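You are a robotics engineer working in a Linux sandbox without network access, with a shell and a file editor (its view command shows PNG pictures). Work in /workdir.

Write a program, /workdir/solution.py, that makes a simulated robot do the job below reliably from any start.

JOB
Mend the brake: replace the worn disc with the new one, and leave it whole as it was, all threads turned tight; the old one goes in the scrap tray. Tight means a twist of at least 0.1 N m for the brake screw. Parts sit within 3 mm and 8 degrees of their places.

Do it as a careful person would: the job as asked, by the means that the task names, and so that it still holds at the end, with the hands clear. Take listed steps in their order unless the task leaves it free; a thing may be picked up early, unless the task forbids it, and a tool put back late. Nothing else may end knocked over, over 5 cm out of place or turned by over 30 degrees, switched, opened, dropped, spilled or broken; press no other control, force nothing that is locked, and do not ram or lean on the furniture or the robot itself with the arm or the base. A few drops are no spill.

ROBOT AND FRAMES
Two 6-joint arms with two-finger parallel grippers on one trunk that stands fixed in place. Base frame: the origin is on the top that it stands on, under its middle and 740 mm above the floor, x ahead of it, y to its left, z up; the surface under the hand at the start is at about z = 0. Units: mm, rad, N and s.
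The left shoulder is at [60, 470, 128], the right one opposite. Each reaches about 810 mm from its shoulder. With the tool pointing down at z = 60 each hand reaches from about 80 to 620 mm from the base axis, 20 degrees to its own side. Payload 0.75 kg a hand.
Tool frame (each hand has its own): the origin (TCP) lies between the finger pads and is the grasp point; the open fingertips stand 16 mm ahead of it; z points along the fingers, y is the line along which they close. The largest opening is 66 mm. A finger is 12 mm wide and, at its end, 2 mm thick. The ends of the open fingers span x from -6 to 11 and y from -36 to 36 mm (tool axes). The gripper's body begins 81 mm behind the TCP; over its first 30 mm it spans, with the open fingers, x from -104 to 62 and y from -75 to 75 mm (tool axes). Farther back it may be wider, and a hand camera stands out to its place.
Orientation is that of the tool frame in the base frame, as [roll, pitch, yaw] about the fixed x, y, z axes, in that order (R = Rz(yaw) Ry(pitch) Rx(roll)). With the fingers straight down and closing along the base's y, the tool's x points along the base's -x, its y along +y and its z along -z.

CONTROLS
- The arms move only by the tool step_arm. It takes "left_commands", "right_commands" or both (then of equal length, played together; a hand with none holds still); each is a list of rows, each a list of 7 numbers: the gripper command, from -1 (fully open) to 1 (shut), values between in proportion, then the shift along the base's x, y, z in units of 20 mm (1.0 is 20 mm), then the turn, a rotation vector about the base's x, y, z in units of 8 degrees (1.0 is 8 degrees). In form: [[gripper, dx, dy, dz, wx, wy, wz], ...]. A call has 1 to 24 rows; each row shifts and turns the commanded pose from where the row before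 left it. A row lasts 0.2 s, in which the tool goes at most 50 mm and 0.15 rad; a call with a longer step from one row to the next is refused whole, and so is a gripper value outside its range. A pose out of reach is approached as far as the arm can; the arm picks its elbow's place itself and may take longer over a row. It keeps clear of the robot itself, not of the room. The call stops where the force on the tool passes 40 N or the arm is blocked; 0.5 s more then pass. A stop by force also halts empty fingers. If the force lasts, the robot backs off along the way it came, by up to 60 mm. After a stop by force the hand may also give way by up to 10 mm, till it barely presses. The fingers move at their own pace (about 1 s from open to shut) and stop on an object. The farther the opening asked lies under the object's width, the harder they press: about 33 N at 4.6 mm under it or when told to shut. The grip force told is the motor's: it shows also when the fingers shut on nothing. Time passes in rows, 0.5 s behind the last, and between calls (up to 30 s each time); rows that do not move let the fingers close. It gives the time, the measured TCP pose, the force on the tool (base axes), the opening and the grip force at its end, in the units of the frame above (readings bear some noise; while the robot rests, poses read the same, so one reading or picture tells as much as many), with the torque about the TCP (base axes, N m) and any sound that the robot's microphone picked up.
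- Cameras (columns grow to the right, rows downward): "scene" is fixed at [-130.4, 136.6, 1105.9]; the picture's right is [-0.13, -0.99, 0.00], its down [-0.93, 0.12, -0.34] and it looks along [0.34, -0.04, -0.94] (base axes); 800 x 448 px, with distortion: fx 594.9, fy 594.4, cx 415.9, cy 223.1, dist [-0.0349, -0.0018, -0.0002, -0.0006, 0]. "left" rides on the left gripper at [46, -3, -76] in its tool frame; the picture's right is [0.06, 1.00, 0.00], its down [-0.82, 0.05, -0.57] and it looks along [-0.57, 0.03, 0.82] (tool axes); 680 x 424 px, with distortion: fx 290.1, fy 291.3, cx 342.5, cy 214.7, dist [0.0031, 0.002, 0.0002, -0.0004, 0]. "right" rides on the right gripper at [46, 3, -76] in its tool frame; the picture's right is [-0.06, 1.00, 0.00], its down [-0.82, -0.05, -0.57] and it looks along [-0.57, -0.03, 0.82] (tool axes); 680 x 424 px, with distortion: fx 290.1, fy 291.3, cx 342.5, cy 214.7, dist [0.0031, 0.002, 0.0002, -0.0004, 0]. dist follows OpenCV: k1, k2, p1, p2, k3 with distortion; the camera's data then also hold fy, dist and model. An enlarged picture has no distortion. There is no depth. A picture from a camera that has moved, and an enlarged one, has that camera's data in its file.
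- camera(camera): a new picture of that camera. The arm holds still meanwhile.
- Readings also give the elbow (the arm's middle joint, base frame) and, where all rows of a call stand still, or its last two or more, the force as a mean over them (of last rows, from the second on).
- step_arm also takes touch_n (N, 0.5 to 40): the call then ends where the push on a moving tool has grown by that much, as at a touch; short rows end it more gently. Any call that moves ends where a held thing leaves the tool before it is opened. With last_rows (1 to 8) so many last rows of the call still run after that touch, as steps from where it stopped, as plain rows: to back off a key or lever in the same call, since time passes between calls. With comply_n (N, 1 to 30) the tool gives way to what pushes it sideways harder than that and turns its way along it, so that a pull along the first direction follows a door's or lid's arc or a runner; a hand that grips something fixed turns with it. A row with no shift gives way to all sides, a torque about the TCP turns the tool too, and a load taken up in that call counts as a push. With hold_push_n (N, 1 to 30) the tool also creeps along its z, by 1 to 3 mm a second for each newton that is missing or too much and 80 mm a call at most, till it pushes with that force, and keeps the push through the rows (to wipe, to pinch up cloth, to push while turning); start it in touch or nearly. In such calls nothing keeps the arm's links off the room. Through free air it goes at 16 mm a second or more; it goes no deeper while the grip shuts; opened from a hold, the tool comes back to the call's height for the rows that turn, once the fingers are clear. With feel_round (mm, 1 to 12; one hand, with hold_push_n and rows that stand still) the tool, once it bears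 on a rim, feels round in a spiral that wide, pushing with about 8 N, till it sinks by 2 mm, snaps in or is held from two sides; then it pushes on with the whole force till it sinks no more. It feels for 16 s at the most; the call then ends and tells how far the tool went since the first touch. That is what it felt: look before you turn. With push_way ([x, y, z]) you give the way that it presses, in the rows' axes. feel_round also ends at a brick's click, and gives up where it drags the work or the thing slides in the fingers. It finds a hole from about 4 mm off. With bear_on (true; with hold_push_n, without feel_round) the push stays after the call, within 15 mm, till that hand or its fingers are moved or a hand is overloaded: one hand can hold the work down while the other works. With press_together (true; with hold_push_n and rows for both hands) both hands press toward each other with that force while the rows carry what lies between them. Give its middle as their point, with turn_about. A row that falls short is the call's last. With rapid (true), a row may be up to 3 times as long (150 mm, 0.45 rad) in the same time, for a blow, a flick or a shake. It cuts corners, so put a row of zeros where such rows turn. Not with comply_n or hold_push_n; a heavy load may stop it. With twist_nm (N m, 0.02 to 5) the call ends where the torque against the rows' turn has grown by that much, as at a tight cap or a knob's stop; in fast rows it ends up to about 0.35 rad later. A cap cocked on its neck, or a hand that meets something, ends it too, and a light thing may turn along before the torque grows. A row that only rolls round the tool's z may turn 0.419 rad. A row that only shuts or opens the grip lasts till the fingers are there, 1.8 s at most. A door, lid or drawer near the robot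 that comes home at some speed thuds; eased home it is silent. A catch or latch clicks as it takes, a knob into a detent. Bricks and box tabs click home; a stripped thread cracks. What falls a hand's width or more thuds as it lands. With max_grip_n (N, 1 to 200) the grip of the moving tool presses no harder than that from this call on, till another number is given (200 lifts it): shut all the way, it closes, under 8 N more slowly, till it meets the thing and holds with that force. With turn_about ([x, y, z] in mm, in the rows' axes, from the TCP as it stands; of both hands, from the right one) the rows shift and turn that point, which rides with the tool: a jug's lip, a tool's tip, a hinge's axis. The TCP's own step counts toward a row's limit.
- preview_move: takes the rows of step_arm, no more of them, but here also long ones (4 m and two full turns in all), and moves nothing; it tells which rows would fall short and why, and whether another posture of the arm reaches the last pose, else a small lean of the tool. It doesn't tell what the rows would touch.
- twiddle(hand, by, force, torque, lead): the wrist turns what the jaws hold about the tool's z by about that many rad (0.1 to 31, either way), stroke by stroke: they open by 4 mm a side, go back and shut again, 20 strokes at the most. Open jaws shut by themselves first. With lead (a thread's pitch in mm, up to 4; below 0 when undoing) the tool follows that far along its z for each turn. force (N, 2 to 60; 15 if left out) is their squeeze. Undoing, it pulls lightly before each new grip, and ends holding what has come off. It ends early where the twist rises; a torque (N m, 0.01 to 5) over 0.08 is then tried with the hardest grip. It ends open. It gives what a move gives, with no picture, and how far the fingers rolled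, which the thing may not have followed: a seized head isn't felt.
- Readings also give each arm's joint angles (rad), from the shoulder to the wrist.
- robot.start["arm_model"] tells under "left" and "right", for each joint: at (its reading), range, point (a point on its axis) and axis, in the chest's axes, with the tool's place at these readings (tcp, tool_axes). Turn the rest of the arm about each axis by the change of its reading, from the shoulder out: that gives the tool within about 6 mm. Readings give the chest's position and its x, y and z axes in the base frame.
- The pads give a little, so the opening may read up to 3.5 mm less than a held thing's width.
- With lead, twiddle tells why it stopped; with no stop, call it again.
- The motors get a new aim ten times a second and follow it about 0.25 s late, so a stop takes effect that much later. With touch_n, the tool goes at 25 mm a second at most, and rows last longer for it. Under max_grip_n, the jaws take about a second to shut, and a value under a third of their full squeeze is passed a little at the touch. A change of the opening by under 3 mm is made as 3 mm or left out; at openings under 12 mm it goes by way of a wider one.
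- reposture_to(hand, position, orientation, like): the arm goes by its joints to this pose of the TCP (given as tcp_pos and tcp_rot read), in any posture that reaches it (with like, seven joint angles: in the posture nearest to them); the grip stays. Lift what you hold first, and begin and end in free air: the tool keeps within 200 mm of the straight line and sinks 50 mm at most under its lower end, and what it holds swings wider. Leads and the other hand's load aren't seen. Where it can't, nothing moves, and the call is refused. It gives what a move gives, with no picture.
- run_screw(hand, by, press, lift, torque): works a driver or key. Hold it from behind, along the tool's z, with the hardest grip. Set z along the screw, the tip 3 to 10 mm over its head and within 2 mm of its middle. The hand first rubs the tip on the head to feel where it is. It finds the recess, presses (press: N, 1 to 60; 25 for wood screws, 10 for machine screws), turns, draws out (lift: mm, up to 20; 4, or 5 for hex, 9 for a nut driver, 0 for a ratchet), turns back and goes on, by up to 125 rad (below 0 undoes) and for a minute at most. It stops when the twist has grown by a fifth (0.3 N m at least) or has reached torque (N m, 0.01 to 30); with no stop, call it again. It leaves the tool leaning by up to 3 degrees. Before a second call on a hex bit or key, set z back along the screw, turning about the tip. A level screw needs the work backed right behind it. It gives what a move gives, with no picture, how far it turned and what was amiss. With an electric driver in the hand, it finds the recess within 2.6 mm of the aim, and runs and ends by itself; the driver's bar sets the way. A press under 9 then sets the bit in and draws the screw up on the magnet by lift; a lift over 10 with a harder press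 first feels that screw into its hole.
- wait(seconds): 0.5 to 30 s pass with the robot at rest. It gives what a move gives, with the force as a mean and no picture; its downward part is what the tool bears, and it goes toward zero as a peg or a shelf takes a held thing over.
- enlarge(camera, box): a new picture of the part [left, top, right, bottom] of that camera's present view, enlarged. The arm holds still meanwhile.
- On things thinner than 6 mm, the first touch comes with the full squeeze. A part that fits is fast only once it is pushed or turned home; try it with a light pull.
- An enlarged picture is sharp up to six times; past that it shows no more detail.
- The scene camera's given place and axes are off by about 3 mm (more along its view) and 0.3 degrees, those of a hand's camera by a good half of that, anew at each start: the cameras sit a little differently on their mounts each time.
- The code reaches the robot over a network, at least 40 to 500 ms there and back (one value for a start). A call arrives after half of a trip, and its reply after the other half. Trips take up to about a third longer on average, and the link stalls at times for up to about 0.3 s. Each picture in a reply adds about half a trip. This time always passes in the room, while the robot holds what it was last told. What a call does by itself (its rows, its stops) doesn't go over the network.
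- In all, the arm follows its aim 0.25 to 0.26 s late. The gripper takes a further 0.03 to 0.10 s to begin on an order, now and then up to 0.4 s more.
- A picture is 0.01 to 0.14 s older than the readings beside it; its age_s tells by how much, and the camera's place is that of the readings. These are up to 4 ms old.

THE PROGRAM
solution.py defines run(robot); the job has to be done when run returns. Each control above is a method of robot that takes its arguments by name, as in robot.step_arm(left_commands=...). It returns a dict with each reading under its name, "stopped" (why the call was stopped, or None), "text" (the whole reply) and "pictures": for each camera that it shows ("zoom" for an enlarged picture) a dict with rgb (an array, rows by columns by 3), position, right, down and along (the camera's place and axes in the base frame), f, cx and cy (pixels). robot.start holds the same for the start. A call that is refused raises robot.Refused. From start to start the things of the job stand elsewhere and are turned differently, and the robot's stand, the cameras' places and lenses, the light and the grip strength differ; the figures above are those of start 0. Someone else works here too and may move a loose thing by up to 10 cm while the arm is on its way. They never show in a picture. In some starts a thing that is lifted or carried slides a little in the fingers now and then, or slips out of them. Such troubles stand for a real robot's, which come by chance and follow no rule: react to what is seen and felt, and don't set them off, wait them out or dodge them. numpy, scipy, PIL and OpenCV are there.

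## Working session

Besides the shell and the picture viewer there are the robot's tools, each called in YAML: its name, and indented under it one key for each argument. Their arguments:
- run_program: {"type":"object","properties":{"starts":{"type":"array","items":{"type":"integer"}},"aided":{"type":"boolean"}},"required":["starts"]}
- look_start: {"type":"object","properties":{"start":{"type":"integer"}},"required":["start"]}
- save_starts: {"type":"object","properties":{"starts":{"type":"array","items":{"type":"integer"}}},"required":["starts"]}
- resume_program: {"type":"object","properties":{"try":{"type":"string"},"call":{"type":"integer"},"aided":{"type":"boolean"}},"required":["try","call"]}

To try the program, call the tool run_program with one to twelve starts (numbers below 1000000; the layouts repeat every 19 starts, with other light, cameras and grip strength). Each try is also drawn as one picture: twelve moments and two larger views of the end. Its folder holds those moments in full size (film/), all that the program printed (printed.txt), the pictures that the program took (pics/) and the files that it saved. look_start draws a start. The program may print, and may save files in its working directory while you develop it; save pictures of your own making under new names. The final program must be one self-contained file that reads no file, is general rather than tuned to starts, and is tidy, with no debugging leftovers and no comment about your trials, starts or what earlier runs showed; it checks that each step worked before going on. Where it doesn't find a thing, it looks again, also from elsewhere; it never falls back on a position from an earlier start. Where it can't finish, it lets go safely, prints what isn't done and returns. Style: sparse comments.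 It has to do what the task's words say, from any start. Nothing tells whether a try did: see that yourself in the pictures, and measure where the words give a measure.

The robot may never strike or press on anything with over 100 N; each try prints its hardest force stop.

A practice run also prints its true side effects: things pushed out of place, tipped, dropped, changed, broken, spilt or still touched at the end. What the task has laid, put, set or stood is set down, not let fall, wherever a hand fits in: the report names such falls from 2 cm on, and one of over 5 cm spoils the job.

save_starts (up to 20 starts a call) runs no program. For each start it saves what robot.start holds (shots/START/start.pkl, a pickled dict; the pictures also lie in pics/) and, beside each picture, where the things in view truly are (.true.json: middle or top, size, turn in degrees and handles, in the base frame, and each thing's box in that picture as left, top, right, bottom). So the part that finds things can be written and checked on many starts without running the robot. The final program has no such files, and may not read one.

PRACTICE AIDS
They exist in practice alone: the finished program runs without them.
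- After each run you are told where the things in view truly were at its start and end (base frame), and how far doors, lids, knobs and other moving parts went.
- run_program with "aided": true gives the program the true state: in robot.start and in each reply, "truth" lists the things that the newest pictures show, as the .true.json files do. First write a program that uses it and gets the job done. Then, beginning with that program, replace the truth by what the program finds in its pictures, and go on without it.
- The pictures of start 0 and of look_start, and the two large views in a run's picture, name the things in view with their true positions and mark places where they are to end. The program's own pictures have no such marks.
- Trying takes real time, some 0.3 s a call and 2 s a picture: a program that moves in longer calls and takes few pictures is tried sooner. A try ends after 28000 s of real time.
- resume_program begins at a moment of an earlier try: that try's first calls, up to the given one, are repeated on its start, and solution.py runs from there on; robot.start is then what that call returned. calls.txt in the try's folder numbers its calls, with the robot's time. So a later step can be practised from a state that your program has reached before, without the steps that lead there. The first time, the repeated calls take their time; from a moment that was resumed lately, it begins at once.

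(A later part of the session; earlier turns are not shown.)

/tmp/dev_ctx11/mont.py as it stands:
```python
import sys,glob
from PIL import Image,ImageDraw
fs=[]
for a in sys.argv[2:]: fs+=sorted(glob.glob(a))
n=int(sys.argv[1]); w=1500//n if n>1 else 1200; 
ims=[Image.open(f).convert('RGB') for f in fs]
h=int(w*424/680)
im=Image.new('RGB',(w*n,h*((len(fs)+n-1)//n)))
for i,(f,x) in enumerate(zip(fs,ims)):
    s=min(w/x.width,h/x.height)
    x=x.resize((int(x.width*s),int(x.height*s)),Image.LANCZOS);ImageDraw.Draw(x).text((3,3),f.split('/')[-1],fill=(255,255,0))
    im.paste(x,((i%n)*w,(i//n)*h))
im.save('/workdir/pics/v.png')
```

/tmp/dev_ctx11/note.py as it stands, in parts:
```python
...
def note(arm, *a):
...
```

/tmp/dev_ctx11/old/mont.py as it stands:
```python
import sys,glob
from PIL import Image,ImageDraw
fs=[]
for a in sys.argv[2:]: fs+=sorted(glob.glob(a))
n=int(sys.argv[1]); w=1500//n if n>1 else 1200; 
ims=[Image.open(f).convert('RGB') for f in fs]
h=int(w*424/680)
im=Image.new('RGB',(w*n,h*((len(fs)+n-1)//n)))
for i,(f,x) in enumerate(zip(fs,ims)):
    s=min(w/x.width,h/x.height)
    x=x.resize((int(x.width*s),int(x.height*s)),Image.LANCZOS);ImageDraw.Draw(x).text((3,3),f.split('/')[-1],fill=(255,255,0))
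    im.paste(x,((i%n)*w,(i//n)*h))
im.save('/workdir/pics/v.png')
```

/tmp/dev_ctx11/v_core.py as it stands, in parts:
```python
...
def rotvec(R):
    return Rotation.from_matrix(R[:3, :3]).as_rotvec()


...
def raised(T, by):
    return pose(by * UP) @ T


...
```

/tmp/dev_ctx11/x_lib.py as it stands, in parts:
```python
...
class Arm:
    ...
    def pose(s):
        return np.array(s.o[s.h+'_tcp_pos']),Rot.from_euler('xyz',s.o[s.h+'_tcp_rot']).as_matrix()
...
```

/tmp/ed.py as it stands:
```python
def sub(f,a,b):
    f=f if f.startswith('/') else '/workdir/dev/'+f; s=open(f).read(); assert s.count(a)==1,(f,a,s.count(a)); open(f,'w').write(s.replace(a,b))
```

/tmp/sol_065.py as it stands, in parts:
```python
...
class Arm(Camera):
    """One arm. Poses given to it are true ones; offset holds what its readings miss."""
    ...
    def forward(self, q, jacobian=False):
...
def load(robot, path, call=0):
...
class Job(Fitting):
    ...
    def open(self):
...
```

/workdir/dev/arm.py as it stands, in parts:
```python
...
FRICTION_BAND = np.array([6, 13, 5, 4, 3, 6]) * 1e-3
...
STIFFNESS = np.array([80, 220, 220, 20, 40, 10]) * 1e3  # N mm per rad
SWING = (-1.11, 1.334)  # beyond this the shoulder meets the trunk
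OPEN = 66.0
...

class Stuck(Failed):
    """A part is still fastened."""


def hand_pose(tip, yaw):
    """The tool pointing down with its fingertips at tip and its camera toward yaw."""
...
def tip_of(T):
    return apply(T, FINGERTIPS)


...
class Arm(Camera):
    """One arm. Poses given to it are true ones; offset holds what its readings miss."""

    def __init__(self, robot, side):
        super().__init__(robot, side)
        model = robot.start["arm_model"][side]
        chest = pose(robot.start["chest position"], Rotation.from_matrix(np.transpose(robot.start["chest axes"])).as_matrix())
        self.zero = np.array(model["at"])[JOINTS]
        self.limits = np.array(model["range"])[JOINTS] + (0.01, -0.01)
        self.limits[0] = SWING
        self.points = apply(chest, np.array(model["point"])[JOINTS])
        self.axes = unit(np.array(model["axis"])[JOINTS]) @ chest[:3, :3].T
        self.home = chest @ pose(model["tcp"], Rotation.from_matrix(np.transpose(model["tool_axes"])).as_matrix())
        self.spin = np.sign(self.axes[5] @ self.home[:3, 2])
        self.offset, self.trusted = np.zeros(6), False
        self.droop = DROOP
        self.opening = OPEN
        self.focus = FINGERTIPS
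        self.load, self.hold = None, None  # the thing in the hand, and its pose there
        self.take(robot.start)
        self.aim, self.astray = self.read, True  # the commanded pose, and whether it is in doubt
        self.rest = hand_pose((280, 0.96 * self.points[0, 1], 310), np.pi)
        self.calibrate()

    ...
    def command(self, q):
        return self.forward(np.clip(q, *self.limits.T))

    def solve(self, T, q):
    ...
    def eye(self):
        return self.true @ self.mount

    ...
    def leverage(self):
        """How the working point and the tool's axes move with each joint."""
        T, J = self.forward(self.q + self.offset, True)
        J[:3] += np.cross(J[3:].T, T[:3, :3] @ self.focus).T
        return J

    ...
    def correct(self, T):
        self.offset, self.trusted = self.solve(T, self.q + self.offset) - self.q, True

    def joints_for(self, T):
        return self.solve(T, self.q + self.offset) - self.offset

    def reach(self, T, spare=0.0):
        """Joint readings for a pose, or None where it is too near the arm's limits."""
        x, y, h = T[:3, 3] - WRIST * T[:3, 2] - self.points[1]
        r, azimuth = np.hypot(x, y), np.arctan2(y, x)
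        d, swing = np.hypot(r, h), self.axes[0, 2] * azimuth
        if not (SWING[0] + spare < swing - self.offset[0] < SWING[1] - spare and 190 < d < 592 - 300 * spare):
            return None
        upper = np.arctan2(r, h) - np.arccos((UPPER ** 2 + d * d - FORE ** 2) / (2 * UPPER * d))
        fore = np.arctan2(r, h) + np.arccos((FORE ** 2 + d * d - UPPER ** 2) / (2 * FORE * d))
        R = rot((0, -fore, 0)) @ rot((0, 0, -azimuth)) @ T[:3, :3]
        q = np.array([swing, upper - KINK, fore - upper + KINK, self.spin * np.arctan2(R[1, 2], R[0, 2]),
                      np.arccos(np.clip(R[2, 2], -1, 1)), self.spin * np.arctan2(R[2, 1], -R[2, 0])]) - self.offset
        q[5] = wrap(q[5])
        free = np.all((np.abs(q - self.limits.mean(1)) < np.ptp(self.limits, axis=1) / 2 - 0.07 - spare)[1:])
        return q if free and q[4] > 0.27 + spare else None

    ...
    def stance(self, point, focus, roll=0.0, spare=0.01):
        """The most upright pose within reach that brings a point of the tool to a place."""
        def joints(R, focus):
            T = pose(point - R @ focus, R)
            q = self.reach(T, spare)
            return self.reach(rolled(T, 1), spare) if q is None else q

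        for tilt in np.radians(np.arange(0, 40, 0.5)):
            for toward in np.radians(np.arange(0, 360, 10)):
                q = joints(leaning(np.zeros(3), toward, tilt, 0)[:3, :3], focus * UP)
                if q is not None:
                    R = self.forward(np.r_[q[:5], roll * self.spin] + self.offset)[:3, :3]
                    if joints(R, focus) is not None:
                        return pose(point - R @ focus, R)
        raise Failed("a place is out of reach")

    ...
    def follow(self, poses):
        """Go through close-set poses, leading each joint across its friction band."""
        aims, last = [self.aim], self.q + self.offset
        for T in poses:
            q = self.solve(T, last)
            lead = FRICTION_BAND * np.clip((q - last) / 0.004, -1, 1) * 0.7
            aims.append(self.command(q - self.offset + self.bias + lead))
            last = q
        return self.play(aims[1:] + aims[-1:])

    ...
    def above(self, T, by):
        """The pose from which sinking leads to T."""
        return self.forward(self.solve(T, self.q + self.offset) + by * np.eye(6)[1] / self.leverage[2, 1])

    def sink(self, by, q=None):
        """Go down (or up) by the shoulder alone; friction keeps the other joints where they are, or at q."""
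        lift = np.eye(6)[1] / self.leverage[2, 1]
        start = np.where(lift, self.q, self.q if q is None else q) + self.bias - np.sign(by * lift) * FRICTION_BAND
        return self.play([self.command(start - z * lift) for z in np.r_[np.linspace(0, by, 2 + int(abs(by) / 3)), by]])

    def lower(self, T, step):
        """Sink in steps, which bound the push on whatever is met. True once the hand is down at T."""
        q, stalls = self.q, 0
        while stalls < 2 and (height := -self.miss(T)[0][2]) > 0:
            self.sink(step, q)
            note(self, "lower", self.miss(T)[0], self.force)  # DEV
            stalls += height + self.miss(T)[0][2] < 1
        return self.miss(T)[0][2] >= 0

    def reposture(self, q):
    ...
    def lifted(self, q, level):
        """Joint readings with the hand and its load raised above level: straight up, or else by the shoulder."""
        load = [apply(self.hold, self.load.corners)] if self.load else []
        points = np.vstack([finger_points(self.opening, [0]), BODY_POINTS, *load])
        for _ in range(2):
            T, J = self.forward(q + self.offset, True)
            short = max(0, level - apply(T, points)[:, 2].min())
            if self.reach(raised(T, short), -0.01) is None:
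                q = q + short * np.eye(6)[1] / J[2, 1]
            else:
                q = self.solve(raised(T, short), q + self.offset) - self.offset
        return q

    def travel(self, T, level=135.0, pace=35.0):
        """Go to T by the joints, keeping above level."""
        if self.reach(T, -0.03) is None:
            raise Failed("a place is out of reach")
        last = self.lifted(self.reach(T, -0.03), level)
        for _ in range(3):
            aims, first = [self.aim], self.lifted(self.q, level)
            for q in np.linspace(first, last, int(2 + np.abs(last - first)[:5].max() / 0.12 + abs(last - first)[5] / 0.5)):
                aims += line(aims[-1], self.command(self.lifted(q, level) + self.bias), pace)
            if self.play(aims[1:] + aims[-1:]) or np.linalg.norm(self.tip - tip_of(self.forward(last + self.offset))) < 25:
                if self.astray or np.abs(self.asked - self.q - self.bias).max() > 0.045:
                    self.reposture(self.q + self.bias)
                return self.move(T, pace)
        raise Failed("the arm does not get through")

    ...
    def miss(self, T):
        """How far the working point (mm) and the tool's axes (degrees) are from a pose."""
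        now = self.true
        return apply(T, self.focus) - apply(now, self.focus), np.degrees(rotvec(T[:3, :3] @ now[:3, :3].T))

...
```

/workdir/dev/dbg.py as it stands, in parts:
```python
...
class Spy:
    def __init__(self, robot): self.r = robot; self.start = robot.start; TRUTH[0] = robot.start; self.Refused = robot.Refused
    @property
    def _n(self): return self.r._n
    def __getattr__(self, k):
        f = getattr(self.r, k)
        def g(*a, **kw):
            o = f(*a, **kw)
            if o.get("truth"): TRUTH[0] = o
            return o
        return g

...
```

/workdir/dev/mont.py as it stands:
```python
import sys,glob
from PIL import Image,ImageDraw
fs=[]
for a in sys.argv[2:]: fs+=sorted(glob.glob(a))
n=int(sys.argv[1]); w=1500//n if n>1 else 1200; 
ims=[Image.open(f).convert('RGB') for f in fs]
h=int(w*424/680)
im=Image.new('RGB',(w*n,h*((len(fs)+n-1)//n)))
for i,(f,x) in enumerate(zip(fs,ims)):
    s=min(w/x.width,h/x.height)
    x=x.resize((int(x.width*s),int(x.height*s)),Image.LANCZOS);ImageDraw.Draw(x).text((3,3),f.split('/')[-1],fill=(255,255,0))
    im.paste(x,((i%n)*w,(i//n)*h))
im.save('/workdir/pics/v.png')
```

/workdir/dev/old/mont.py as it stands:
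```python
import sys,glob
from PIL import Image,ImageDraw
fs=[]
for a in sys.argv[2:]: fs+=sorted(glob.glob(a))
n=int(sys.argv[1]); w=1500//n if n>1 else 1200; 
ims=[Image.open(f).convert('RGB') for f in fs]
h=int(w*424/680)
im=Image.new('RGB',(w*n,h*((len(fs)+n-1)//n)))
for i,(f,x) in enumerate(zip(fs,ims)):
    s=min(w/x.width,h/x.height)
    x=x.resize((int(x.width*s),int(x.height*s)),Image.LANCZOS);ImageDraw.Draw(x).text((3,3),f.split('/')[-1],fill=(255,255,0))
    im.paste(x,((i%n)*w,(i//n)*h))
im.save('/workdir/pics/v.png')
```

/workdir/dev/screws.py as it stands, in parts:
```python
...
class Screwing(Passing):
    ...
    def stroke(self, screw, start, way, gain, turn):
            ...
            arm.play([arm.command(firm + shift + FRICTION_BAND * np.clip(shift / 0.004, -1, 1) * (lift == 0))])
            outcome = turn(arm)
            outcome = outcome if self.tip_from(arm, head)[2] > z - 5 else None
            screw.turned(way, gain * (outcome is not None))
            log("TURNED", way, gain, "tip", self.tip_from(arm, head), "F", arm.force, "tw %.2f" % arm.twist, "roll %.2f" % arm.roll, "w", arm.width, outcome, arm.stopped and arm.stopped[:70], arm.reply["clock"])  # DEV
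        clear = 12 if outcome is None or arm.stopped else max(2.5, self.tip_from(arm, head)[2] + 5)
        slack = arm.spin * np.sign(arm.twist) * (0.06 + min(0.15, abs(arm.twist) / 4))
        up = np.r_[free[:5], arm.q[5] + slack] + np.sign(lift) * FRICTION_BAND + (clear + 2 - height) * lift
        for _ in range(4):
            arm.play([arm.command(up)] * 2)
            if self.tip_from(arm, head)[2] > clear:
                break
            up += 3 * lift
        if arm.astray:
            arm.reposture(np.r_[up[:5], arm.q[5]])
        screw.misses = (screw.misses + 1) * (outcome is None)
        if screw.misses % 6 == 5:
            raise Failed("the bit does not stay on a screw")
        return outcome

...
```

View /workdir/pics/v.png

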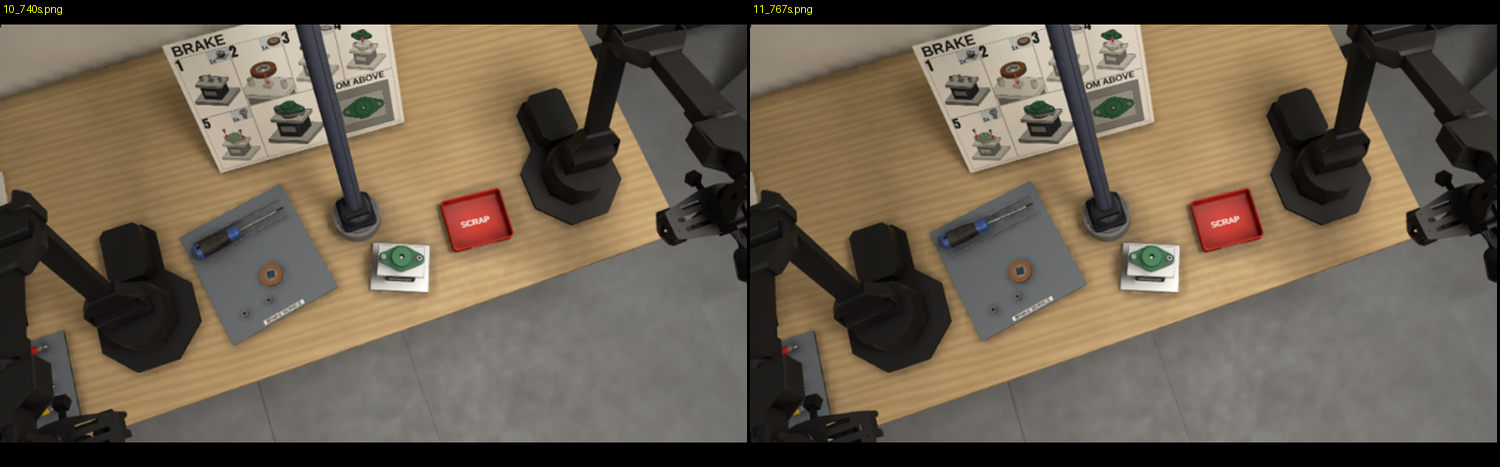

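```bash
cd /workdir; python dev/mont.py 2 runs/065_start48/pics/028_right.png runs/065_start48/pics/031_right.png $(ls runs/065_start41/pics/*_right.png | sed -n '4,5p')
```

```text
(no output)
```

View /workdir/pics/v.png

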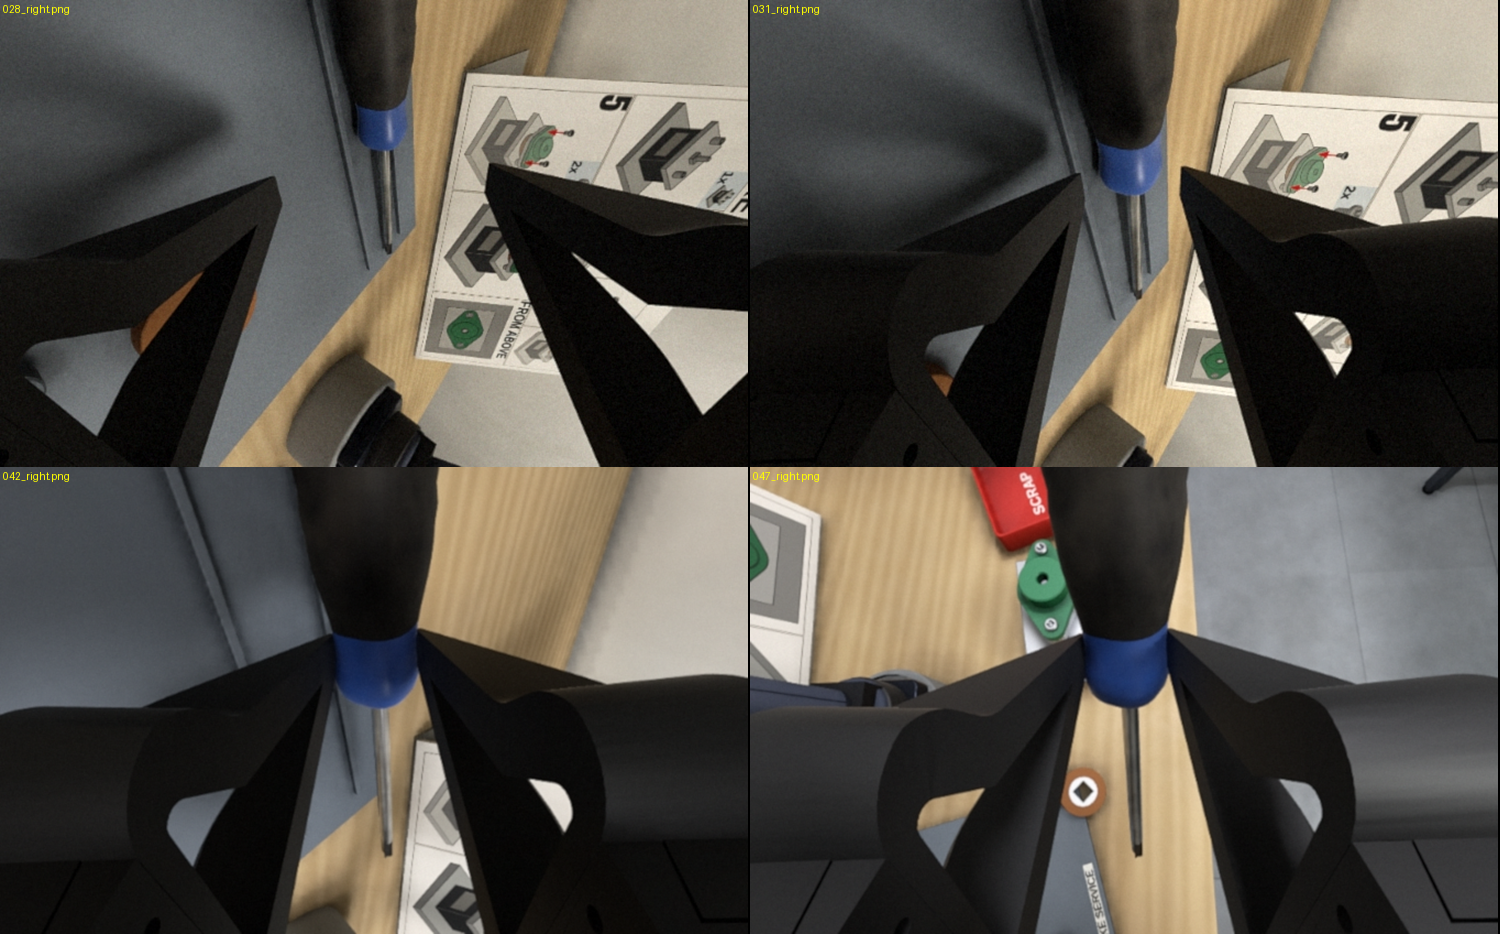

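```bash
cd /workdir; grep -a "!!" runs/065_start43/printed.txt | head -3 | cut -c1-260; awk '$2>421 && $2<429' runs/065_start43/moves.txt | sed 's/ q \[.*bias/ bias/' | cut -c1-220
cat > dev/t_tau.py <<'E'
import re,sys,pickle,numpy as np,importlib.util
sys.dont_write_bytecode=True
import os; os.chdir('/tmp')
spec=importlib.util.spec_from_file_location('sol','/tmp/sol_065.py'); S=importlib.util.module_from_spec(spec); spec.loader.exec_module(S)
class U(pickle.Unpickler):
    def find_class(self,m,n):
        try: return super().find_class(m,n)
        except Exception: return type(n,(),{})
np.set_printoptions(precision=1,suppress=True,linewidth=200)
for s in (38,41,46,55,56):
    st,arms,things,start=U(open(f'/workdir/runs/065_start{s}/step1.pkl','rb')).load()
    A={}
    for d,_ in arms:
        a=S.Arm.__new__(S.Arm); a.__dict__.update(d); A[d['side'][0]]=a
    rows=[]
    for l in open(f'/workdir/runs/065_start{s}/moves.txt'):
        v=[np.array(x.split(),float) for x in re.findall(r'\[([^\]]*)\]',l)]
        cq,q,b,F,tip=v; a=A[l[0]]
        T,J=a.forward(q/1000,True)
        tau=J[:3].T@F
        rows.append([l[0]=='l',float(l.split()[1]),abs(J[2,1]),q[2],*cq[:3],*(tau/S.STIFFNESS*1000)[:3],*b[:3]])
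    R=np.array(rows)
    for side in (0,1):
        for lo,hi in ((150,300),(300,400),(400,480),(480,540),(540,620)):
            m=(R[:,0]==side)&(R[:,2]>lo)&(R[:,2]<=hi)&(np.abs(R[:,4:7]).sum(1)>0)
            if m.sum()>10:
                res=R[m,4:7]+R[m,7:10]
                print(s,'RL'[side],lo,m.sum(),'zero-torque bias',np.median(res,0),'iqr',np.subtract(*np.percentile(res,[75,25],0)),'learned',np.median(R[m,10:13],0),'tau/k p10,p90',np.percentile(R[m,8],[10,50,90]))
E
python dev/t_tau.py
```

```text
   !! 427.9 stopped in row 4 (left hand): the held thing left the tool; the commanded pose is now the measured one ['heard: thud']
   !! 612.0 stopped in row 5 (right hand): the force on the tool passed its limit at 41 N (the readings are from after the stop); the commanded pose is now the measured one []
   !! 628.6 stopped in row 5 (right hand): the force on the tool passed its limit at 40 N (the readings are from after the stop); the commanded pose is now the measured one []
l 422.1 c-q [  4.21 -21.07 -12.51   4.42   2.3    5.67] bias [  3.   -15.25  -7.56   3.32  -1.21   2.88] F [-0.2  0.6 -5.2] tip [ 17.14 148.22  22.98] w 44.5
l 424.0 c-q [  3.73 -22.49 -12.01   5.81   2.44   3.77] bias [  3.   -16.2   -8.31   6.62  -0.31   2.88] F [ 0.   0.7 -4.8] tip [ 16.96 147.39  51.5 ] w 44.5
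l 426.4 c-q [ -5.04  -0.39 -17.03   6.63   2.69  -6.69] bias [  3.   -16.17  -8.38   7.43  -0.42   2.88] F [-2.7  3.3 -1.5] tip [ 96.29 154.66 139.17] w 44.5
l 427.9 c-q [0. 0. 0. 0. 0. 0.] bias [  3.   -16.18  -8.2    6.61   0.05   2.88] F [-0.2 -0.9  1.5] tip [ 99.92 151.7   40.15] w 2.7
38 R 150 43 zero-torque bias [-0.  -9.7 -5.9] iqr [ 7.  16.1  3.8] learned [ -0.3 -10.2  -6.8] tau/k p10,p90 [-12.1  -0.1   2.3]
38 R 300 104 zero-torque bias [  1.8 -15.9  -7.9] iqr [4.2 8.8 6.9] learned [  0.7 -17.4  -6.7] tau/k p10,p90 [-32.6   0.8   5. ]
38 R 400 94 zero-torque bias [  0.7 -16.8  -6.5] iqr [ 3.9 16.   7. ] learned [ -0.7 -19.4  -8. ] tau/k p10,p90 [-33.2   0.1   6.2]
38 R 480 16 zero-torque bias [  1.5 -13.9  -8.2] iqr [4.5 4.4 6.6] learned [ -1.6 -15.4 -10.1] tau/k p10,p90 [-4.4  0.2  4.9]
38 L 150 81 zero-torque bias [-0.  -8.4 -8.2] iqr [5.3 8.  6.7] learned [  1.1 -16.   -6. ] tau/k p10,p90 [-4.5 -0.5  4.2]
38 L 300 20 zero-torque bias [  3.8 -17.1 -10.9] iqr [ 5.2 15.8  4. ] learned [  1.7 -22.1  -9.8] tau/k p10,p90 [-5.1  0.4  8.3]
38 L 400 44 zero-torque bias [  3.3 -11.7 -10.4] iqr [5.3 7.6 6.6] learned [  2.2 -18.5  -5.3] tau/k p10,p90 [-4.8 -0.3  6.2]
38 L 480 54 zero-torque bias [  3.7 -17.7  -5.7] iqr [ 7.5 10.8  7.1] learned [  0.1 -29.9  -8.8] tau/k p10,p90 [-0.8  3.9  8. ]
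38 L 540 68 zero-torque bias [  0.6 -17.5  -8.5] iqr [10.4 14.5  9.8] learned [  1.6 -30.7 -11.9] tau/k p10,p90 [-5.   2.7 11.6]
41 R 150 62 zero-torque bias [ 1.5 -9.8 -6. ] iqr [5.1 6.8 7.3] learned [  1.3 -10.8  -5.7] tau/k p10,p90 [-15.3  -1.6   4.5]
41 R 400 32 zero-torque bias [  0.2  -6.6 -11.8] iqr [4.8 5.2 6.1] learned [  1.7 -12.7  -7.7] tau/k p10,p90 [-5.9 -0.3  4.2]
41 L 150 43 zero-torque bias [ -1.  -10.8  -5.8] iqr [10.1 10.8  8. ] learned [ -0.6 -12.8  -6. ] tau/k p10,p90 [-14.   -0.2   3.3]
41 L 300 243 zero-torque bias [ -0.5 -11.8  -9.5] iqr [4.7 9.3 6.7] learned [ -0.1 -14.9 -10.8] tau/k p10,p90 [-28.8  -0.2   5.4]
41 L 400 163 zero-torque bias [  0.7 -13.5 -12.6] iqr [ 4.9 11.9  6.4] learned [  0.2 -15.1 -13.5] tau/k p10,p90 [-35.5  -1.    5.1]
41 L 480 35 zero-torque bias [  1.5 -13.9 -10.1] iqr [6.7 6.4 5.9] learned [  1.6 -13.9 -10.8] tau/k p10,p90 [-4.7 -0.5  3.7]
41 L 540 15 zero-torque bias [ -1.7 -20.4  -4.7] iqr [ 9.3 20.1 16.4] learned [ -0.8 -21.1  -2.7] tau/k p10,p90 [-7.  -1.6 10.1]
46 R 150 54 zero-torque bias [-1.2 -9.  -4.4] iqr [ 9.1 15.5  7. ] learned [ -4.  -13.    0.2] tau/k p10,p90 [-10.9  -0.    1.4]
46 R 300 45 zero-torque bias [  1.  -15.9  -9.1] iqr [ 5.4 22.2  7.8] learned [  0.1 -18.2  -6. ] tau/k p10,p90 [-1.   1.8  4.4]
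46 R 400 304 zero-torque bias [ -1.5 -18.7  -9. ] iqr [ 5.8 15.7 19.1] learned [ -1.5 -18.6 -11. ] tau/k p10,p90 [-38.4  -3.4   6.1]
46 R 480 19 zero-torque bias [ -0.2 -12.7 -11.3] iqr [ 4.4 13.3  5.5] learned [ -1.5 -13.1 -11.2] tau/k p10,p90 [-1.9  0.7  1.8]
46 L 150 43 zero-torque bias [-1.5 -5.2 -9.3] iqr [ 8.5  7.7 10.4] learned [  0.1 -13.1  -7.5] tau/k p10,p90 [-9.6  0.7  3.8]
46 L 300 68 zero-torque bias [-0.5 -7.6 -8.5] iqr [6.4 8.8 4.2] learned [ -0.  -16.3  -9.4] tau/k p10,p90 [-4.1 -1.4  4.9]
46 L 400 30 zero-torque bias [ 0.4 -9.8 -7.2] iqr [5.8 6.1 4.2] learned [ -1.6 -15.8  -9.4] tau/k p10,p90 [-4.6 -0.3  3.7]
46 L 480 70 zero-torque bias [ -2.5 -16.4 -11.5] iqr [ 8.5 10.5  6.9] learned [ -2.1 -20.4 -14.6] tau/k p10,p90 [-5.5  1.9  9.6]
55 R 150 40 zero-torque bias [-4.9 -8.9 -8.2] iqr [ 5.8 15.   3.6] learned [ -1.  -10.8  -8.2] tau/k p10,p90 [-14.8   0.5   2.3]
55 R 300 148 zero-torque bias [ -0.8  -9.7 -12.2] iqr [ 5.4 12.2  9.9] learned [ -0.6 -15.6 -11.8] tau/k p10,p90 [-32.4  -2.    3.7]
55 R 400 185 zero-torque bias [ -0.9 -13.6 -14. ] iqr [ 5.4 14.  10.7] learned [ -0.5 -14.1 -13.4] tau/k p10,p90 [-36.2  -1.3   5.6]
55 R 480 22 zero-torque bias [  1.4  -7.6 -12.7] iqr [5.1 8.  5.6] learned [ -0.8 -14.7 -10.3] tau/k p10,p90 [-4.   1.2  4.1]
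55 L 150 78 zero-torque bias [ 1.5 -7.1 -9.1] iqr [4.8 9.  7.5] learned [  0.6 -14.   -9.5] tau/k p10,p90 [-4.4 -0.9  4.2]
55 L 300 15 zero-torque bias [  1.2 -15.5  -7.8] iqr [5.7 8.  5. ] learned [  0.8 -12.9  -8.1] tau/k p10,p90 [-6.3  1.7  6. ]
55 L 400 25 zero-torque bias [  4.5  -9.3 -14.1] iqr [7.4 6.1 4.2] learned [  0.4 -12.9 -12.8] tau/k p10,p90 [-4.8 -0.1  3.9]
55 L 540 33 zero-torque bias [ -0.1 -17.4 -16.5] iqr [ 5.2 15.5  8.3] learned [  1.8 -19.4 -12. ] tau/k p10,p90 [-5.1  0.2  5.5]
56 R 150 18 zero-torque bias [-12.  -14.   -6.6] iqr [3.3 9.3 8.8] learned [ -1.3 -27.9   5.1] tau/k p10,p90 [-1.   0.3  2.7]
56 R 300 20 zero-torque bias [  2.3 -20.3  -1.1] iqr [ 9.8 12.4  7.8] learned [ -1.9 -30.4   3.6] tau/k p10,p90 [-0.2  1.4  6.3]
56 R 400 98 zero-torque bias [  0.2 -26.1  -0.4] iqr [ 8.8 16.3  8.8] learned [ -1.7 -29.8  -0.5] tau/k p10,p90 [-39.1  -0.4   7.1]
56 R 480 271 zero-torque bias [  0.  -35.8  15.6] iqr [ 8.6 23.7 35.5] learned [ -1.3 -37.1  13.2] tau/k p10,p90 [-37.    0.6   9.9]
56 L 150 85 zero-torque bias [-6.  -7.7 -2.9] iqr [6.5 5.9 7.7] learned [ -5.3 -16.   -2.5] tau/k p10,p90 [-3.8 -0.9  3.9]
56 L 300 13 zero-torque bias [ -4.  -15.7  -3.5] iqr [ 5.9 10.8  9.3] learned [ -3.3 -13.4  -4.5] tau/k p10,p90 [-2.   1.5  5.5]
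56 L 400 74 zero-torque bias [ -2.8 -13.7  -0.6] iqr [7.5 8.7 9.1] learned [ -5.2 -16.4  -4.4] tau/k p10,p90 [-4.5 -0.3  5. ]
56 L 480 11 zero-torque bias [ -1.4 -19.2  -1.8] iqr [2.8 9.4 5.1] learned [ -2.8 -22.6  -1. ] tau/k p10,p90 [-6.6 -1.3  8.4]
```

```bash
cd /workdir; python - <<'E'
import re,numpy as np
np.set_printoptions(precision=0,suppress=True,linewidth=200)
for s,side in ((46,'r'),(56,'r')):
    last=None;n=0
    for l in open(f'runs/065_start{s}/moves.txt'):
        if l[0]!=side: continue
        cq,q,b,F,tip=[np.array(x.split(),float) for x in re.findall(r'\[([^\]]*)\]',l)]
        t=float(l.split()[1])
        if last is None and b[2]>2: last=t
    rows=[l for l in open(f'runs/065_start{s}/moves.txt') if l[0]==side and last-22<float(l.split()[1])<last+4]
    print(s,last)
    for l in rows:
        cq,q,b,F,tip=[np.array(x.split(),float) for x in re.findall(r'\[([^\]]*)\]',l)]
        print(l.split()[1],cq,q,b[:3],F,tip)
E
grep -a "!!" runs/065_start46/printed.txt | head -4 | cut -c1-260;  grep -a "!!" runs/065_start56/printed.txt | head -4 | cut -c1-260
```

```text
46 212.8
192.1 [  4. -17.  -6.   5.  -5.  11.] [1320.  137. 1293.   78. 1710.  344.] [  3. -20.  -3.] [-1. -7. -4.] [144. -87. 246.]
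192.9 [  3. -14.  -6.   6.  -2.   9.] [1320.  140. 1291.   79. 1706.  347.] [  3. -20.  -3.] [-0. -6. -4.] [144. -85. 245.]
195.0 [  2. -14.   5.   2.  -2.   7.] [1321.  167. 1306.   71. 1680.  348.] [  3. -20.  -3.] [-1.  0.  1.] [145. -77. 230.]
196.4 [  3. -22.   7.   4.  -5.   9.] [1321.  168. 1306.   72. 1684.  346.] [  3. -20.  -3.] [-0. -0. -0.] [144. -78. 230.]
197.7 [ 5.  6.  5. -2. -1.  6.] [1320.  189. 1305.   72. 1684.  348.] [  3. -21.   0.] [-0. -5. 10.] [145. -75. 221.]
198.6 [14. 12. 26. -2. -2.  6.] [1320.  189. 1305.   72. 1684.  348.] [  3. -21.   0.] [ 2.  1. 21.] [145. -75. 221.]
201.3 [10.  3. 25. -3. -1. 13.] [1324.  198. 1306.   73. 1684. 2887.] [  3. -21.   0.] [ 2.  2. 17.] [144. -75. 218.]
206.2 [ 10.   8.  21.  -3.  -0. -10.] [ 1324.   193.  1310.    73.  1683. -2890.] [  3. -21.   0.] [ 1.  4. 19.] [143. -76. 219.]
207.3 [ -1. -34.  -5.   0.   3.  16.] [ 1325.   179.  1311.    71.  1680. -2813.] [  3. -21.   0.] [ 2.  4. -1.] [143. -77. 224.]
209.6 [ -0. -31.  -5.   2.  -4.  20.] [1324.  176. 1311.   69. 1686.  330.] [  3. -21.   0.] [-1.  2. -3.] [143. -78. 225.]
211.0 [  2. -20.  -1.  -1.  -2.   7.] [1325.  175. 1312.   69. 1677.  339.] [  3. -21.   0.] [1. 1. 1.] [143. -76. 225.]
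211.9 [  4. -36.   7.  -2.  -4.  -7.] [1324.  176. 1312.   63. 1681.  338.] [  3. -20.  -0.] [1. 6. 1.] [145. -77. 225.]
212.8 [  3. -24.  -2.   4.  -4.   1.] [1324.  176. 1309.   68. 1684.  326.] [  3. -23.   2.] [-1. -3. -2.] [144. -77. 225.]
214.1 [ 4. -4. 10. -1. -6.  3.] [1325.  196. 1306.   70. 1687.  327.] [  3. -23.   2.] [-0. -4.  7.] [144. -75. 219.]
214.9 [10.  9. 29. -3. -4.  3.] [1324.  193. 1309.   71. 1685.  327.] [  3. -23.   2.] [ 3.  4. 22.] [143. -76. 219.]
56 400.8
380.1 [ 18.  10.  29.  -9. -16. -17.] [ 1315.   347.  1102.   204.  1660. -2883.] [ -2. -28.  -1.] [ 3. -0. 21.] [133. -24. 214.]
381.2 [ -3. -44.   2.   0.  -5.  -3.] [ 1316.   330.  1102.   195.  1650. -2804.] [ -2. -28.  -1.] [ 1.  2. -3.] [134. -24. 221.]
383.6 [ -3. -41.   5.   1.  -7.  -0.] [1316.  327. 1100.  194. 1652.  350.] [ -2. -28.  -1.] [2. 7. 1.] [134. -24. 223.]
385.0 [ -1. -19.  -6.  -3.  -2.  -6.] [1315.  372. 1036.  193. 1713.  344.] [ -2. -28.  -1.] [-3. -9. -4.] [136. -21. 224.]
385.9 [ -1. -32.  -1.   3.  -7.  -3.] [1314.  374. 1027.  196. 1718.  355.] [ -1. -30.  -1.] [-2. -4. -5.] [136. -21. 226.]
387.2 [  4. -10.   4.  -3.  -5.  -5.] [1314.  397. 1028.  199. 1718.  354.] [ -1. -31.   1.] [-0. -6.  1.] [136. -19. 216.]
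388.1 [20. 13. 27. -3. -5. -4.] [1313.  397. 1028.  199. 1718.  354.] [ -1. -31.   1.] [ 5.  3. 22.] [137. -19. 216.]
390.6 [21. 11. 25. -3.  1.  7.] [1313.  398. 1030.  199. 1712. 2892.] [ -1. -31.   1.] [ 2. -4. 16.] [137. -18. 214.]
395.2 [ 20.   7.  32.  -3.  -6. -16.] [ 1313.   402.  1023.   199.  1720. -2884.] [ -1. -31.   1.] [ 2. -2. 16.] [137. -18. 215.]
396.3 [  0. -41.  -5.  -0.  -1.   6.] [ 1313.   381.  1034.   196.  1714. -2811.] [ -1. -31.   1.] [ 1.  3. -4.] [137. -20. 221.]
398.6 [  1. -38.  -1.  -1.   2.   6.] [1312.  378. 1029.  197. 1712.  344.] [ -1. -31.   1.] [2. 9. 3.] [137. -19. 224.]
399.9 [ -2. -30.   7.   3.  -8. -13.] [1313.  377. 1030.  200. 1716.  340.] [ -1. -31.   1.] [-1.  0. -0.] [136. -22. 224.]
400.8 [ -1. -20.  -4.  -1.  -3.  -7.] [1312.  382. 1028.  201. 1714.  340.] [ -1. -30.   3.] [-3. -9. -5.] [136. -20. 223.]
402.1 [ 4. -7.  5. -1. -1. -5.] [1312.  393. 1029.  201. 1711.  339.] [ -1. -31.   2.] [-2. -7.  2.] [137. -19. 217.]
403.0 [22. 15. 25. -6. -4. -4.] [1308.  395. 1027.  206. 1713.  338.] [ -1. -31.   2.] [ 3. -2. 19.] [137. -19. 217.]
   !! 433.6 stopped in row 1 (left hand): the force on the tool passed its limit at 49 N (the readings are from after the stop); the commanded pose is now the measured one []
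   !! 601.0 stopped in row 5 (right hand): the force on the tool passed its limit at 42 N (the readings are from after the stop); the commanded pose is now the measured one []
   !! 616.6 stopped in row 5 (right hand): the force on the tool passed its limit at 42 N (the readings are from after the stop); the commanded pose is now the measured one []
```

```bash
cd /workdir; cat > dev/t_st.py <<'E'
import re,sys,pickle,numpy as np,importlib.util
sys.dont_write_bytecode=True
import os; os.chdir('/tmp')
L=pickle.load(open('/workdir/dev/layouts.pkl','rb'))
np.set_printoptions(precision=1,suppress=True,linewidth=200)
def need(P,side,dmax,swing=1.324):
    sh=np.array([60,470*side,128.])
    for tilt in np.radians(np.arange(0,40,.5)):
        a=np.radians(np.arange(0,360,5))
        W=P+331*np.c_[np.sin(tilt)*np.cos(a),np.sin(tilt)*np.sin(a),np.full(len(a),np.cos(tilt))]-sh
        d=np.linalg.norm(W,axis=1); sw=-side*np.arctan2(W[:,1],W[:,0])
        ok=(d<dmax)&(sw<swing)
        if ok.any(): return np.degrees(tilt), d[ok].min()
for k in sorted(L):
    m=L[k]['joint motor']; c=m['centre']; y=np.radians(m['yaw'])
    side=1 if k in (3,6,10,12,14,15) else -1
    out=[]
    for e in (1,-1):
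        P=np.array([c[0]+34*e*np.cos(y),c[1]+34*e*np.sin(y),111])
        out.append((P[:2].round(),[need(P,side,d)[0] for d in (589,580,570,560)],round(need(P,side,589)[1]),'other',need(P,-side,580)[0]))
    print(k,*[str(o).replace('np.float64','').replace('array','').replace('(','').replace(')','') for o in out],sep=' | ')
E
python dev/t_st.py
```

```text
0 | [ 135., -109.], [3.0000000000000004, 3.0000000000000004, 3.0000000000000004, 3.0000000000000004], 478, 'other', 19.5 | [157., -45.], [2.0, 2.0, 2.0, 2.0], 532, 'other', 8.5
1 | [247., -92.], [0.0, 0.0, 0.0, 0.0], 525, 'other', 17.0 | [259., -26.], [0.0, 0.0, 2.0, 4.0], 579, 'other', 8.0
2 | [209., -90.], [0.0, 0.0, 0.0, 0.0], 515, 'other', 14.999999999999998 | [169., -34.], [0.5, 0.5, 0.5, 0.5], 546, 'other', 6.000000000000001
3 | [158., 130.], [0.0, 0.0, 0.0, 0.0], 473, 'other', 21.5 | [168.,  62.], [0.0, 0.0, 0.0, 0.0], 526, 'other', 10.5
4 | [122., -16.], [9.0, 9.0, 9.0, 9.0], 543, 'other', 10.5 | [128.,  52.], [11.5, 12.5, 13.5, 14.500000000000002], 586, 'other', 6.5
5 | [154., -71.], [1.0, 1.0, 1.0, 1.0], 516, 'other', 12.5 | [176.,  -7.], [0.5, 0.5, 0.5, 2.5], 569, 'other', 1.0
6 | [204.,  70.], [0.0, 0.0, 0.0, 0.0], 528, 'other', 12.000000000000002 | [256.,  26.], [0.0, 0.0, 2.0, 4.0], 578, 'other', 8.0
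7 | [118., -20.], [9.5, 9.5, 9.5, 9.5], 542, 'other', 11.5 | [170.,  24.], [3.0000000000000004, 4.0, 6.000000000000001, 7.499999999999999], 586, 'other', 0.5
8 | [129., -80.], [5.0, 5.0, 5.0, 5.0], 504, 'other', 16.0 | [173., -28.], [0.0, 0.0, 0.0, 0.0], 554, 'other', 4.5
9 | [150., -40.], [3.5, 3.5, 3.5, 3.5], 532, 'other', 8.5 | [192.,  12.], [0.5, 2.5, 4.5, 6.5], 588, 'other', 0.0
10 | [143.,  83.], [2.5, 2.5, 2.5, 2.5], 505, 'other', 14.999999999999998 | [117.,  19.], [9.5, 9.5, 9.5, 9.5], 546, 'other', 11.5
11 | [264., -47.], [0.0, 0.0, 0.0, 1.5000000000000002], 565, 'other', 11.5 | [216.,   1.], [0.0, 1.5000000000000002, 3.5, 5.5], 587, 'other', 1.5000000000000002
12 | [172., 113.], [0.0, 0.0, 0.0, 0.0], 488, 'other', 18.5 | [206.,  55.], [0.0, 0.0, 0.0, 0.0], 541, 'other', 9.5
13 | [131., -82.], [4.5, 4.5, 4.5, 4.5], 501, 'other', 15.5 | [157., -18.], [3.0000000000000004, 3.0000000000000004, 3.0000000000000004, 3.0000000000000004], 554, 'other', 5.0
14 | [137.,  60.], [4.5, 4.5, 4.5, 4.5], 517, 'other', 12.5 | [149.,  -6.], [5.5, 5.5, 5.5, 6.5], 569, 'other', 5.0
15 | [153.,  46.], [2.5, 2.5, 2.5, 2.5], 532, 'other', 9.0 | [193.,  -8.], [0.0, 2.0, 4.0, 5.5], 587, 'other', 0.0
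16 | [161., -47.], [1.0, 1.0, 1.0, 1.0], 534, 'other', 8.5 | [145.,  19.], [6.5, 7.0, 7.499999999999999, 9.0], 582, 'other', 5.0
17 | [ 197., -104.], [0.0, 0.0, 0.0, 0.0], 501, 'other', 17.0 | [161., -46.], [1.0, 1.0, 1.0, 1.0], 536, 'other', 8.0
18 | [111.,  -5.], [11.5, 11.5, 11.5, 11.5], 546, 'other', 12.000000000000002 | [113.,  63.], [14.999999999999998, 15.5, 16.5, 17.5], 584, 'other', 8.5
```

```bash
cd /workdir; rm -rf /tmp/dev_ctx12; cp -r dev /tmp/dev_ctx12; cat /tmp/ed.py; python - <<'E'
import sys; sys.path.insert(0,'/tmp')
from ed import sub
f='/workdir/dev/arm.py'
sub(f,'''SWING = (-1.11''','''DOUBT = np.array([0.02, 0.012, 0.008, 0.04, 0.04, 0.04, 5, 8, 2])  # how far the joints (rad) and the arm's place (mm) may be off
SWING = (-1.11''')
sub(f,'''Poses given to it are true ones; offset holds what its readings miss.''','''Poses given to it are true ones; offset and shift hold what its readings miss.''')
sub(f,'''self.offset, self.trusted = np.zeros(6), False''','''self.offset, self.shift, self.trusted = np.zeros(6), np.zeros(3), False''')
sub(f,'''    @property
    def true(self):
        return self.forward(self.q + self.offset)
''','''    def pose_at(self, q):
        return pose(self.shift) @ self.forward(q + self.offset)

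    @property
    def true(self):
        return self.pose_at(self.q)
''')
sub(f,'''        self.offset, self.trusted = self.solve(T, self.q + self.offset) - self.q, True

    def joints_for(self, T):
        return self.solve(T, self.q + self.offset) - self.offset
''','''        for _ in range(4):
            now, J = self.true, np.c_[self.forward(self.q + self.offset, True)[1], np.eye(6, 3)]
            step = DOUBT * (np.linalg.pinv(J * DOUBT) @ np.r_[T[:3, 3] - now[:3, 3], rotvec(T[:3, :3] @ now[:3, :3].T)])
            self.offset, self.shift, self.trusted = self.offset + step[:6], self.shift + step[6:], True

    def joints_for(self, T, near=None):
        return self.solve(pose(-self.shift) @ T, (self.q if near is None else near) + self.offset) - self.offset
''')
sub(f,'''T[:3, 2] - self.points[1]
''','''T[:3, 2] - self.points[1] - self.shift
''')
sub(f,'190 < d < 592 - 300 * spare','190 < d < 580 - 400 * spare')
sub(f,'''self.forward(np.r_[q[:5], roll * self.spin] + self.offset)[:3, :3]''','''self.pose_at(np.r_[q[:5], roll * self.spin])[:3, :3]''')
sub(f,'''        aims, last = [self.aim], self.q + self.offset
        for T in poses:
            q = self.solve(T, last)
            lead = FRICTION_BAND * np.clip((q - last) / 0.004, -1, 1) * 0.7
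            aims.append(self.command(q - self.offset + self.bias + lead))''','''        aims, last = [self.aim], self.q
        for T in poses:
            q = self.joints_for(T, last)
            lead = FRICTION_BAND * np.clip((q - last) / 0.004, -1, 1) * 0.7
            aims.append(self.command(q + self.bias + lead))''')
sub(f,'''self.forward(self.solve(T, self.q + self.offset) + by''','''self.pose_at(self.joints_for(T) + by''')
sub(f,'''    def lower(self, T, step):
        """Sink in steps, which bound the push on whatever is met. True once the hand is down at T."""
        q, stalls = self.q, 0
        while stalls < 2 and (height := -self.miss(T)[0][2]) > 0:
            self.sink(step, q)
            note(self, "lower", self.miss(T)[0], self.force)  # DEV
            stalls += height + self.miss(T)[0][2] < 1
        return self.miss(T)[0][2] >= 0
''','''    def creep(self, T, push):
        """Sink to T in steps (or rise, with a push below 0). False where something holds against that push."""
        q, way, lever = self.q, np.sign(push), abs(self.leverage[2, 1])
        step = pace = np.clip(0.013 * lever, 3, 4.5)
        while (left := -way * self.miss(T)[0][2]) > 0:
            self.sink(way * step, q)
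            borne = way * (self.force[2] + (self.load.weight if self.load else 0)) - SHOULDER_DRAG / lever
            note(self, "lower", self.miss(T)[0], self.force, "L %.0f step %.1f borne %.1f" % (lever, step, borne))  # DEV
            if left + way * self.miss(T)[0][2] > 1:
                step = pace
            elif borne > abs(push) or step > pace + 0.03 * lever:
                return False
            else:
                step += 0.007 * lever
        return True
''')
sub(f,'''DOUBT = np''','''SHOULDER_DRAG = 1100.0  # N mm of friction that show in the force reading
DOUBT = np''')
sub(f,'''            T, J = self.forward(q + self.offset, True)
            short =''','''            T = self.pose_at(q)
            short =''')
sub(f,'''q = q + short * np.eye(6)[1] / J[2, 1]''','''q = q + short * np.eye(6)[1] / self.forward(q, True)[1][2, 1]''')
sub(f,'''q = self.solve(raised(T, short), q + self.offset) - self.offset''','''q = self.joints_for(raised(T, short), q)''')
sub(f,'''tip_of(self.forward(last + self.offset))''','''tip_of(self.pose_at(last))''')
sub(f,'''class Stuck(Failed):
    """A part is still fastened."""


''','')
E
grep -n "offset" dev/arm.py dev/bench.py dev/screws.py dev/parts.py dev/job.py dev/mock.py dev/dbg.py | cut -c1-170; wc -l dev/mock.py
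```

```text
def sub(f,a,b):
    f=f if f.startswith('/') else '/workdir/dev/'+f; s=open(f).read(); assert s.count(a)==1,(f,a,s.count(a)); open(f,'w').write(s.replace(a,b))
dev/arm.py:72:    """One arm. Poses given to it are true ones; offset and shift hold what its readings miss."""
dev/arm.py:85:        self.offset, self.shift, self.trusted = np.zeros(6), np.zeros(3), False
dev/arm.py:130:        return pose(self.shift) @ self.forward(q + self.offset)
dev/arm.py:156:        T, J = self.forward(self.q + self.offset, True)
dev/arm.py:167:            now, J = self.true, np.c_[self.forward(self.q + self.offset, True)[1], np.eye(6, 3)]
dev/arm.py:169:            self.offset, self.shift, self.trusted = self.offset + step[:6], self.shift + step[6:], True
dev/arm.py:172:        return self.solve(pose(-self.shift) @ T, (self.q if near is None else near) + self.offset) - self.offset
dev/arm.py:179:        if not (SWING[0] + spare < swing - self.offset[0] < SWING[1] - spare and 190 < d < 580 - 400 * spare):
dev/arm.py:185:                      np.arccos(np.clip(R[2, 2], -1, 1)), self.spin * np.arctan2(R[2, 1], -R[2, 0])]) - self.offset
dev/screws.py:115:        self.rack = self.rack or (arm, D, back, side, arm.offset)
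dev/screws.py:188:        picker, D, back, side, offset = self.rack
dev/screws.py:191:        arm.offset = offset if arm is picker else arm.offset
107 dev/mock.py
```

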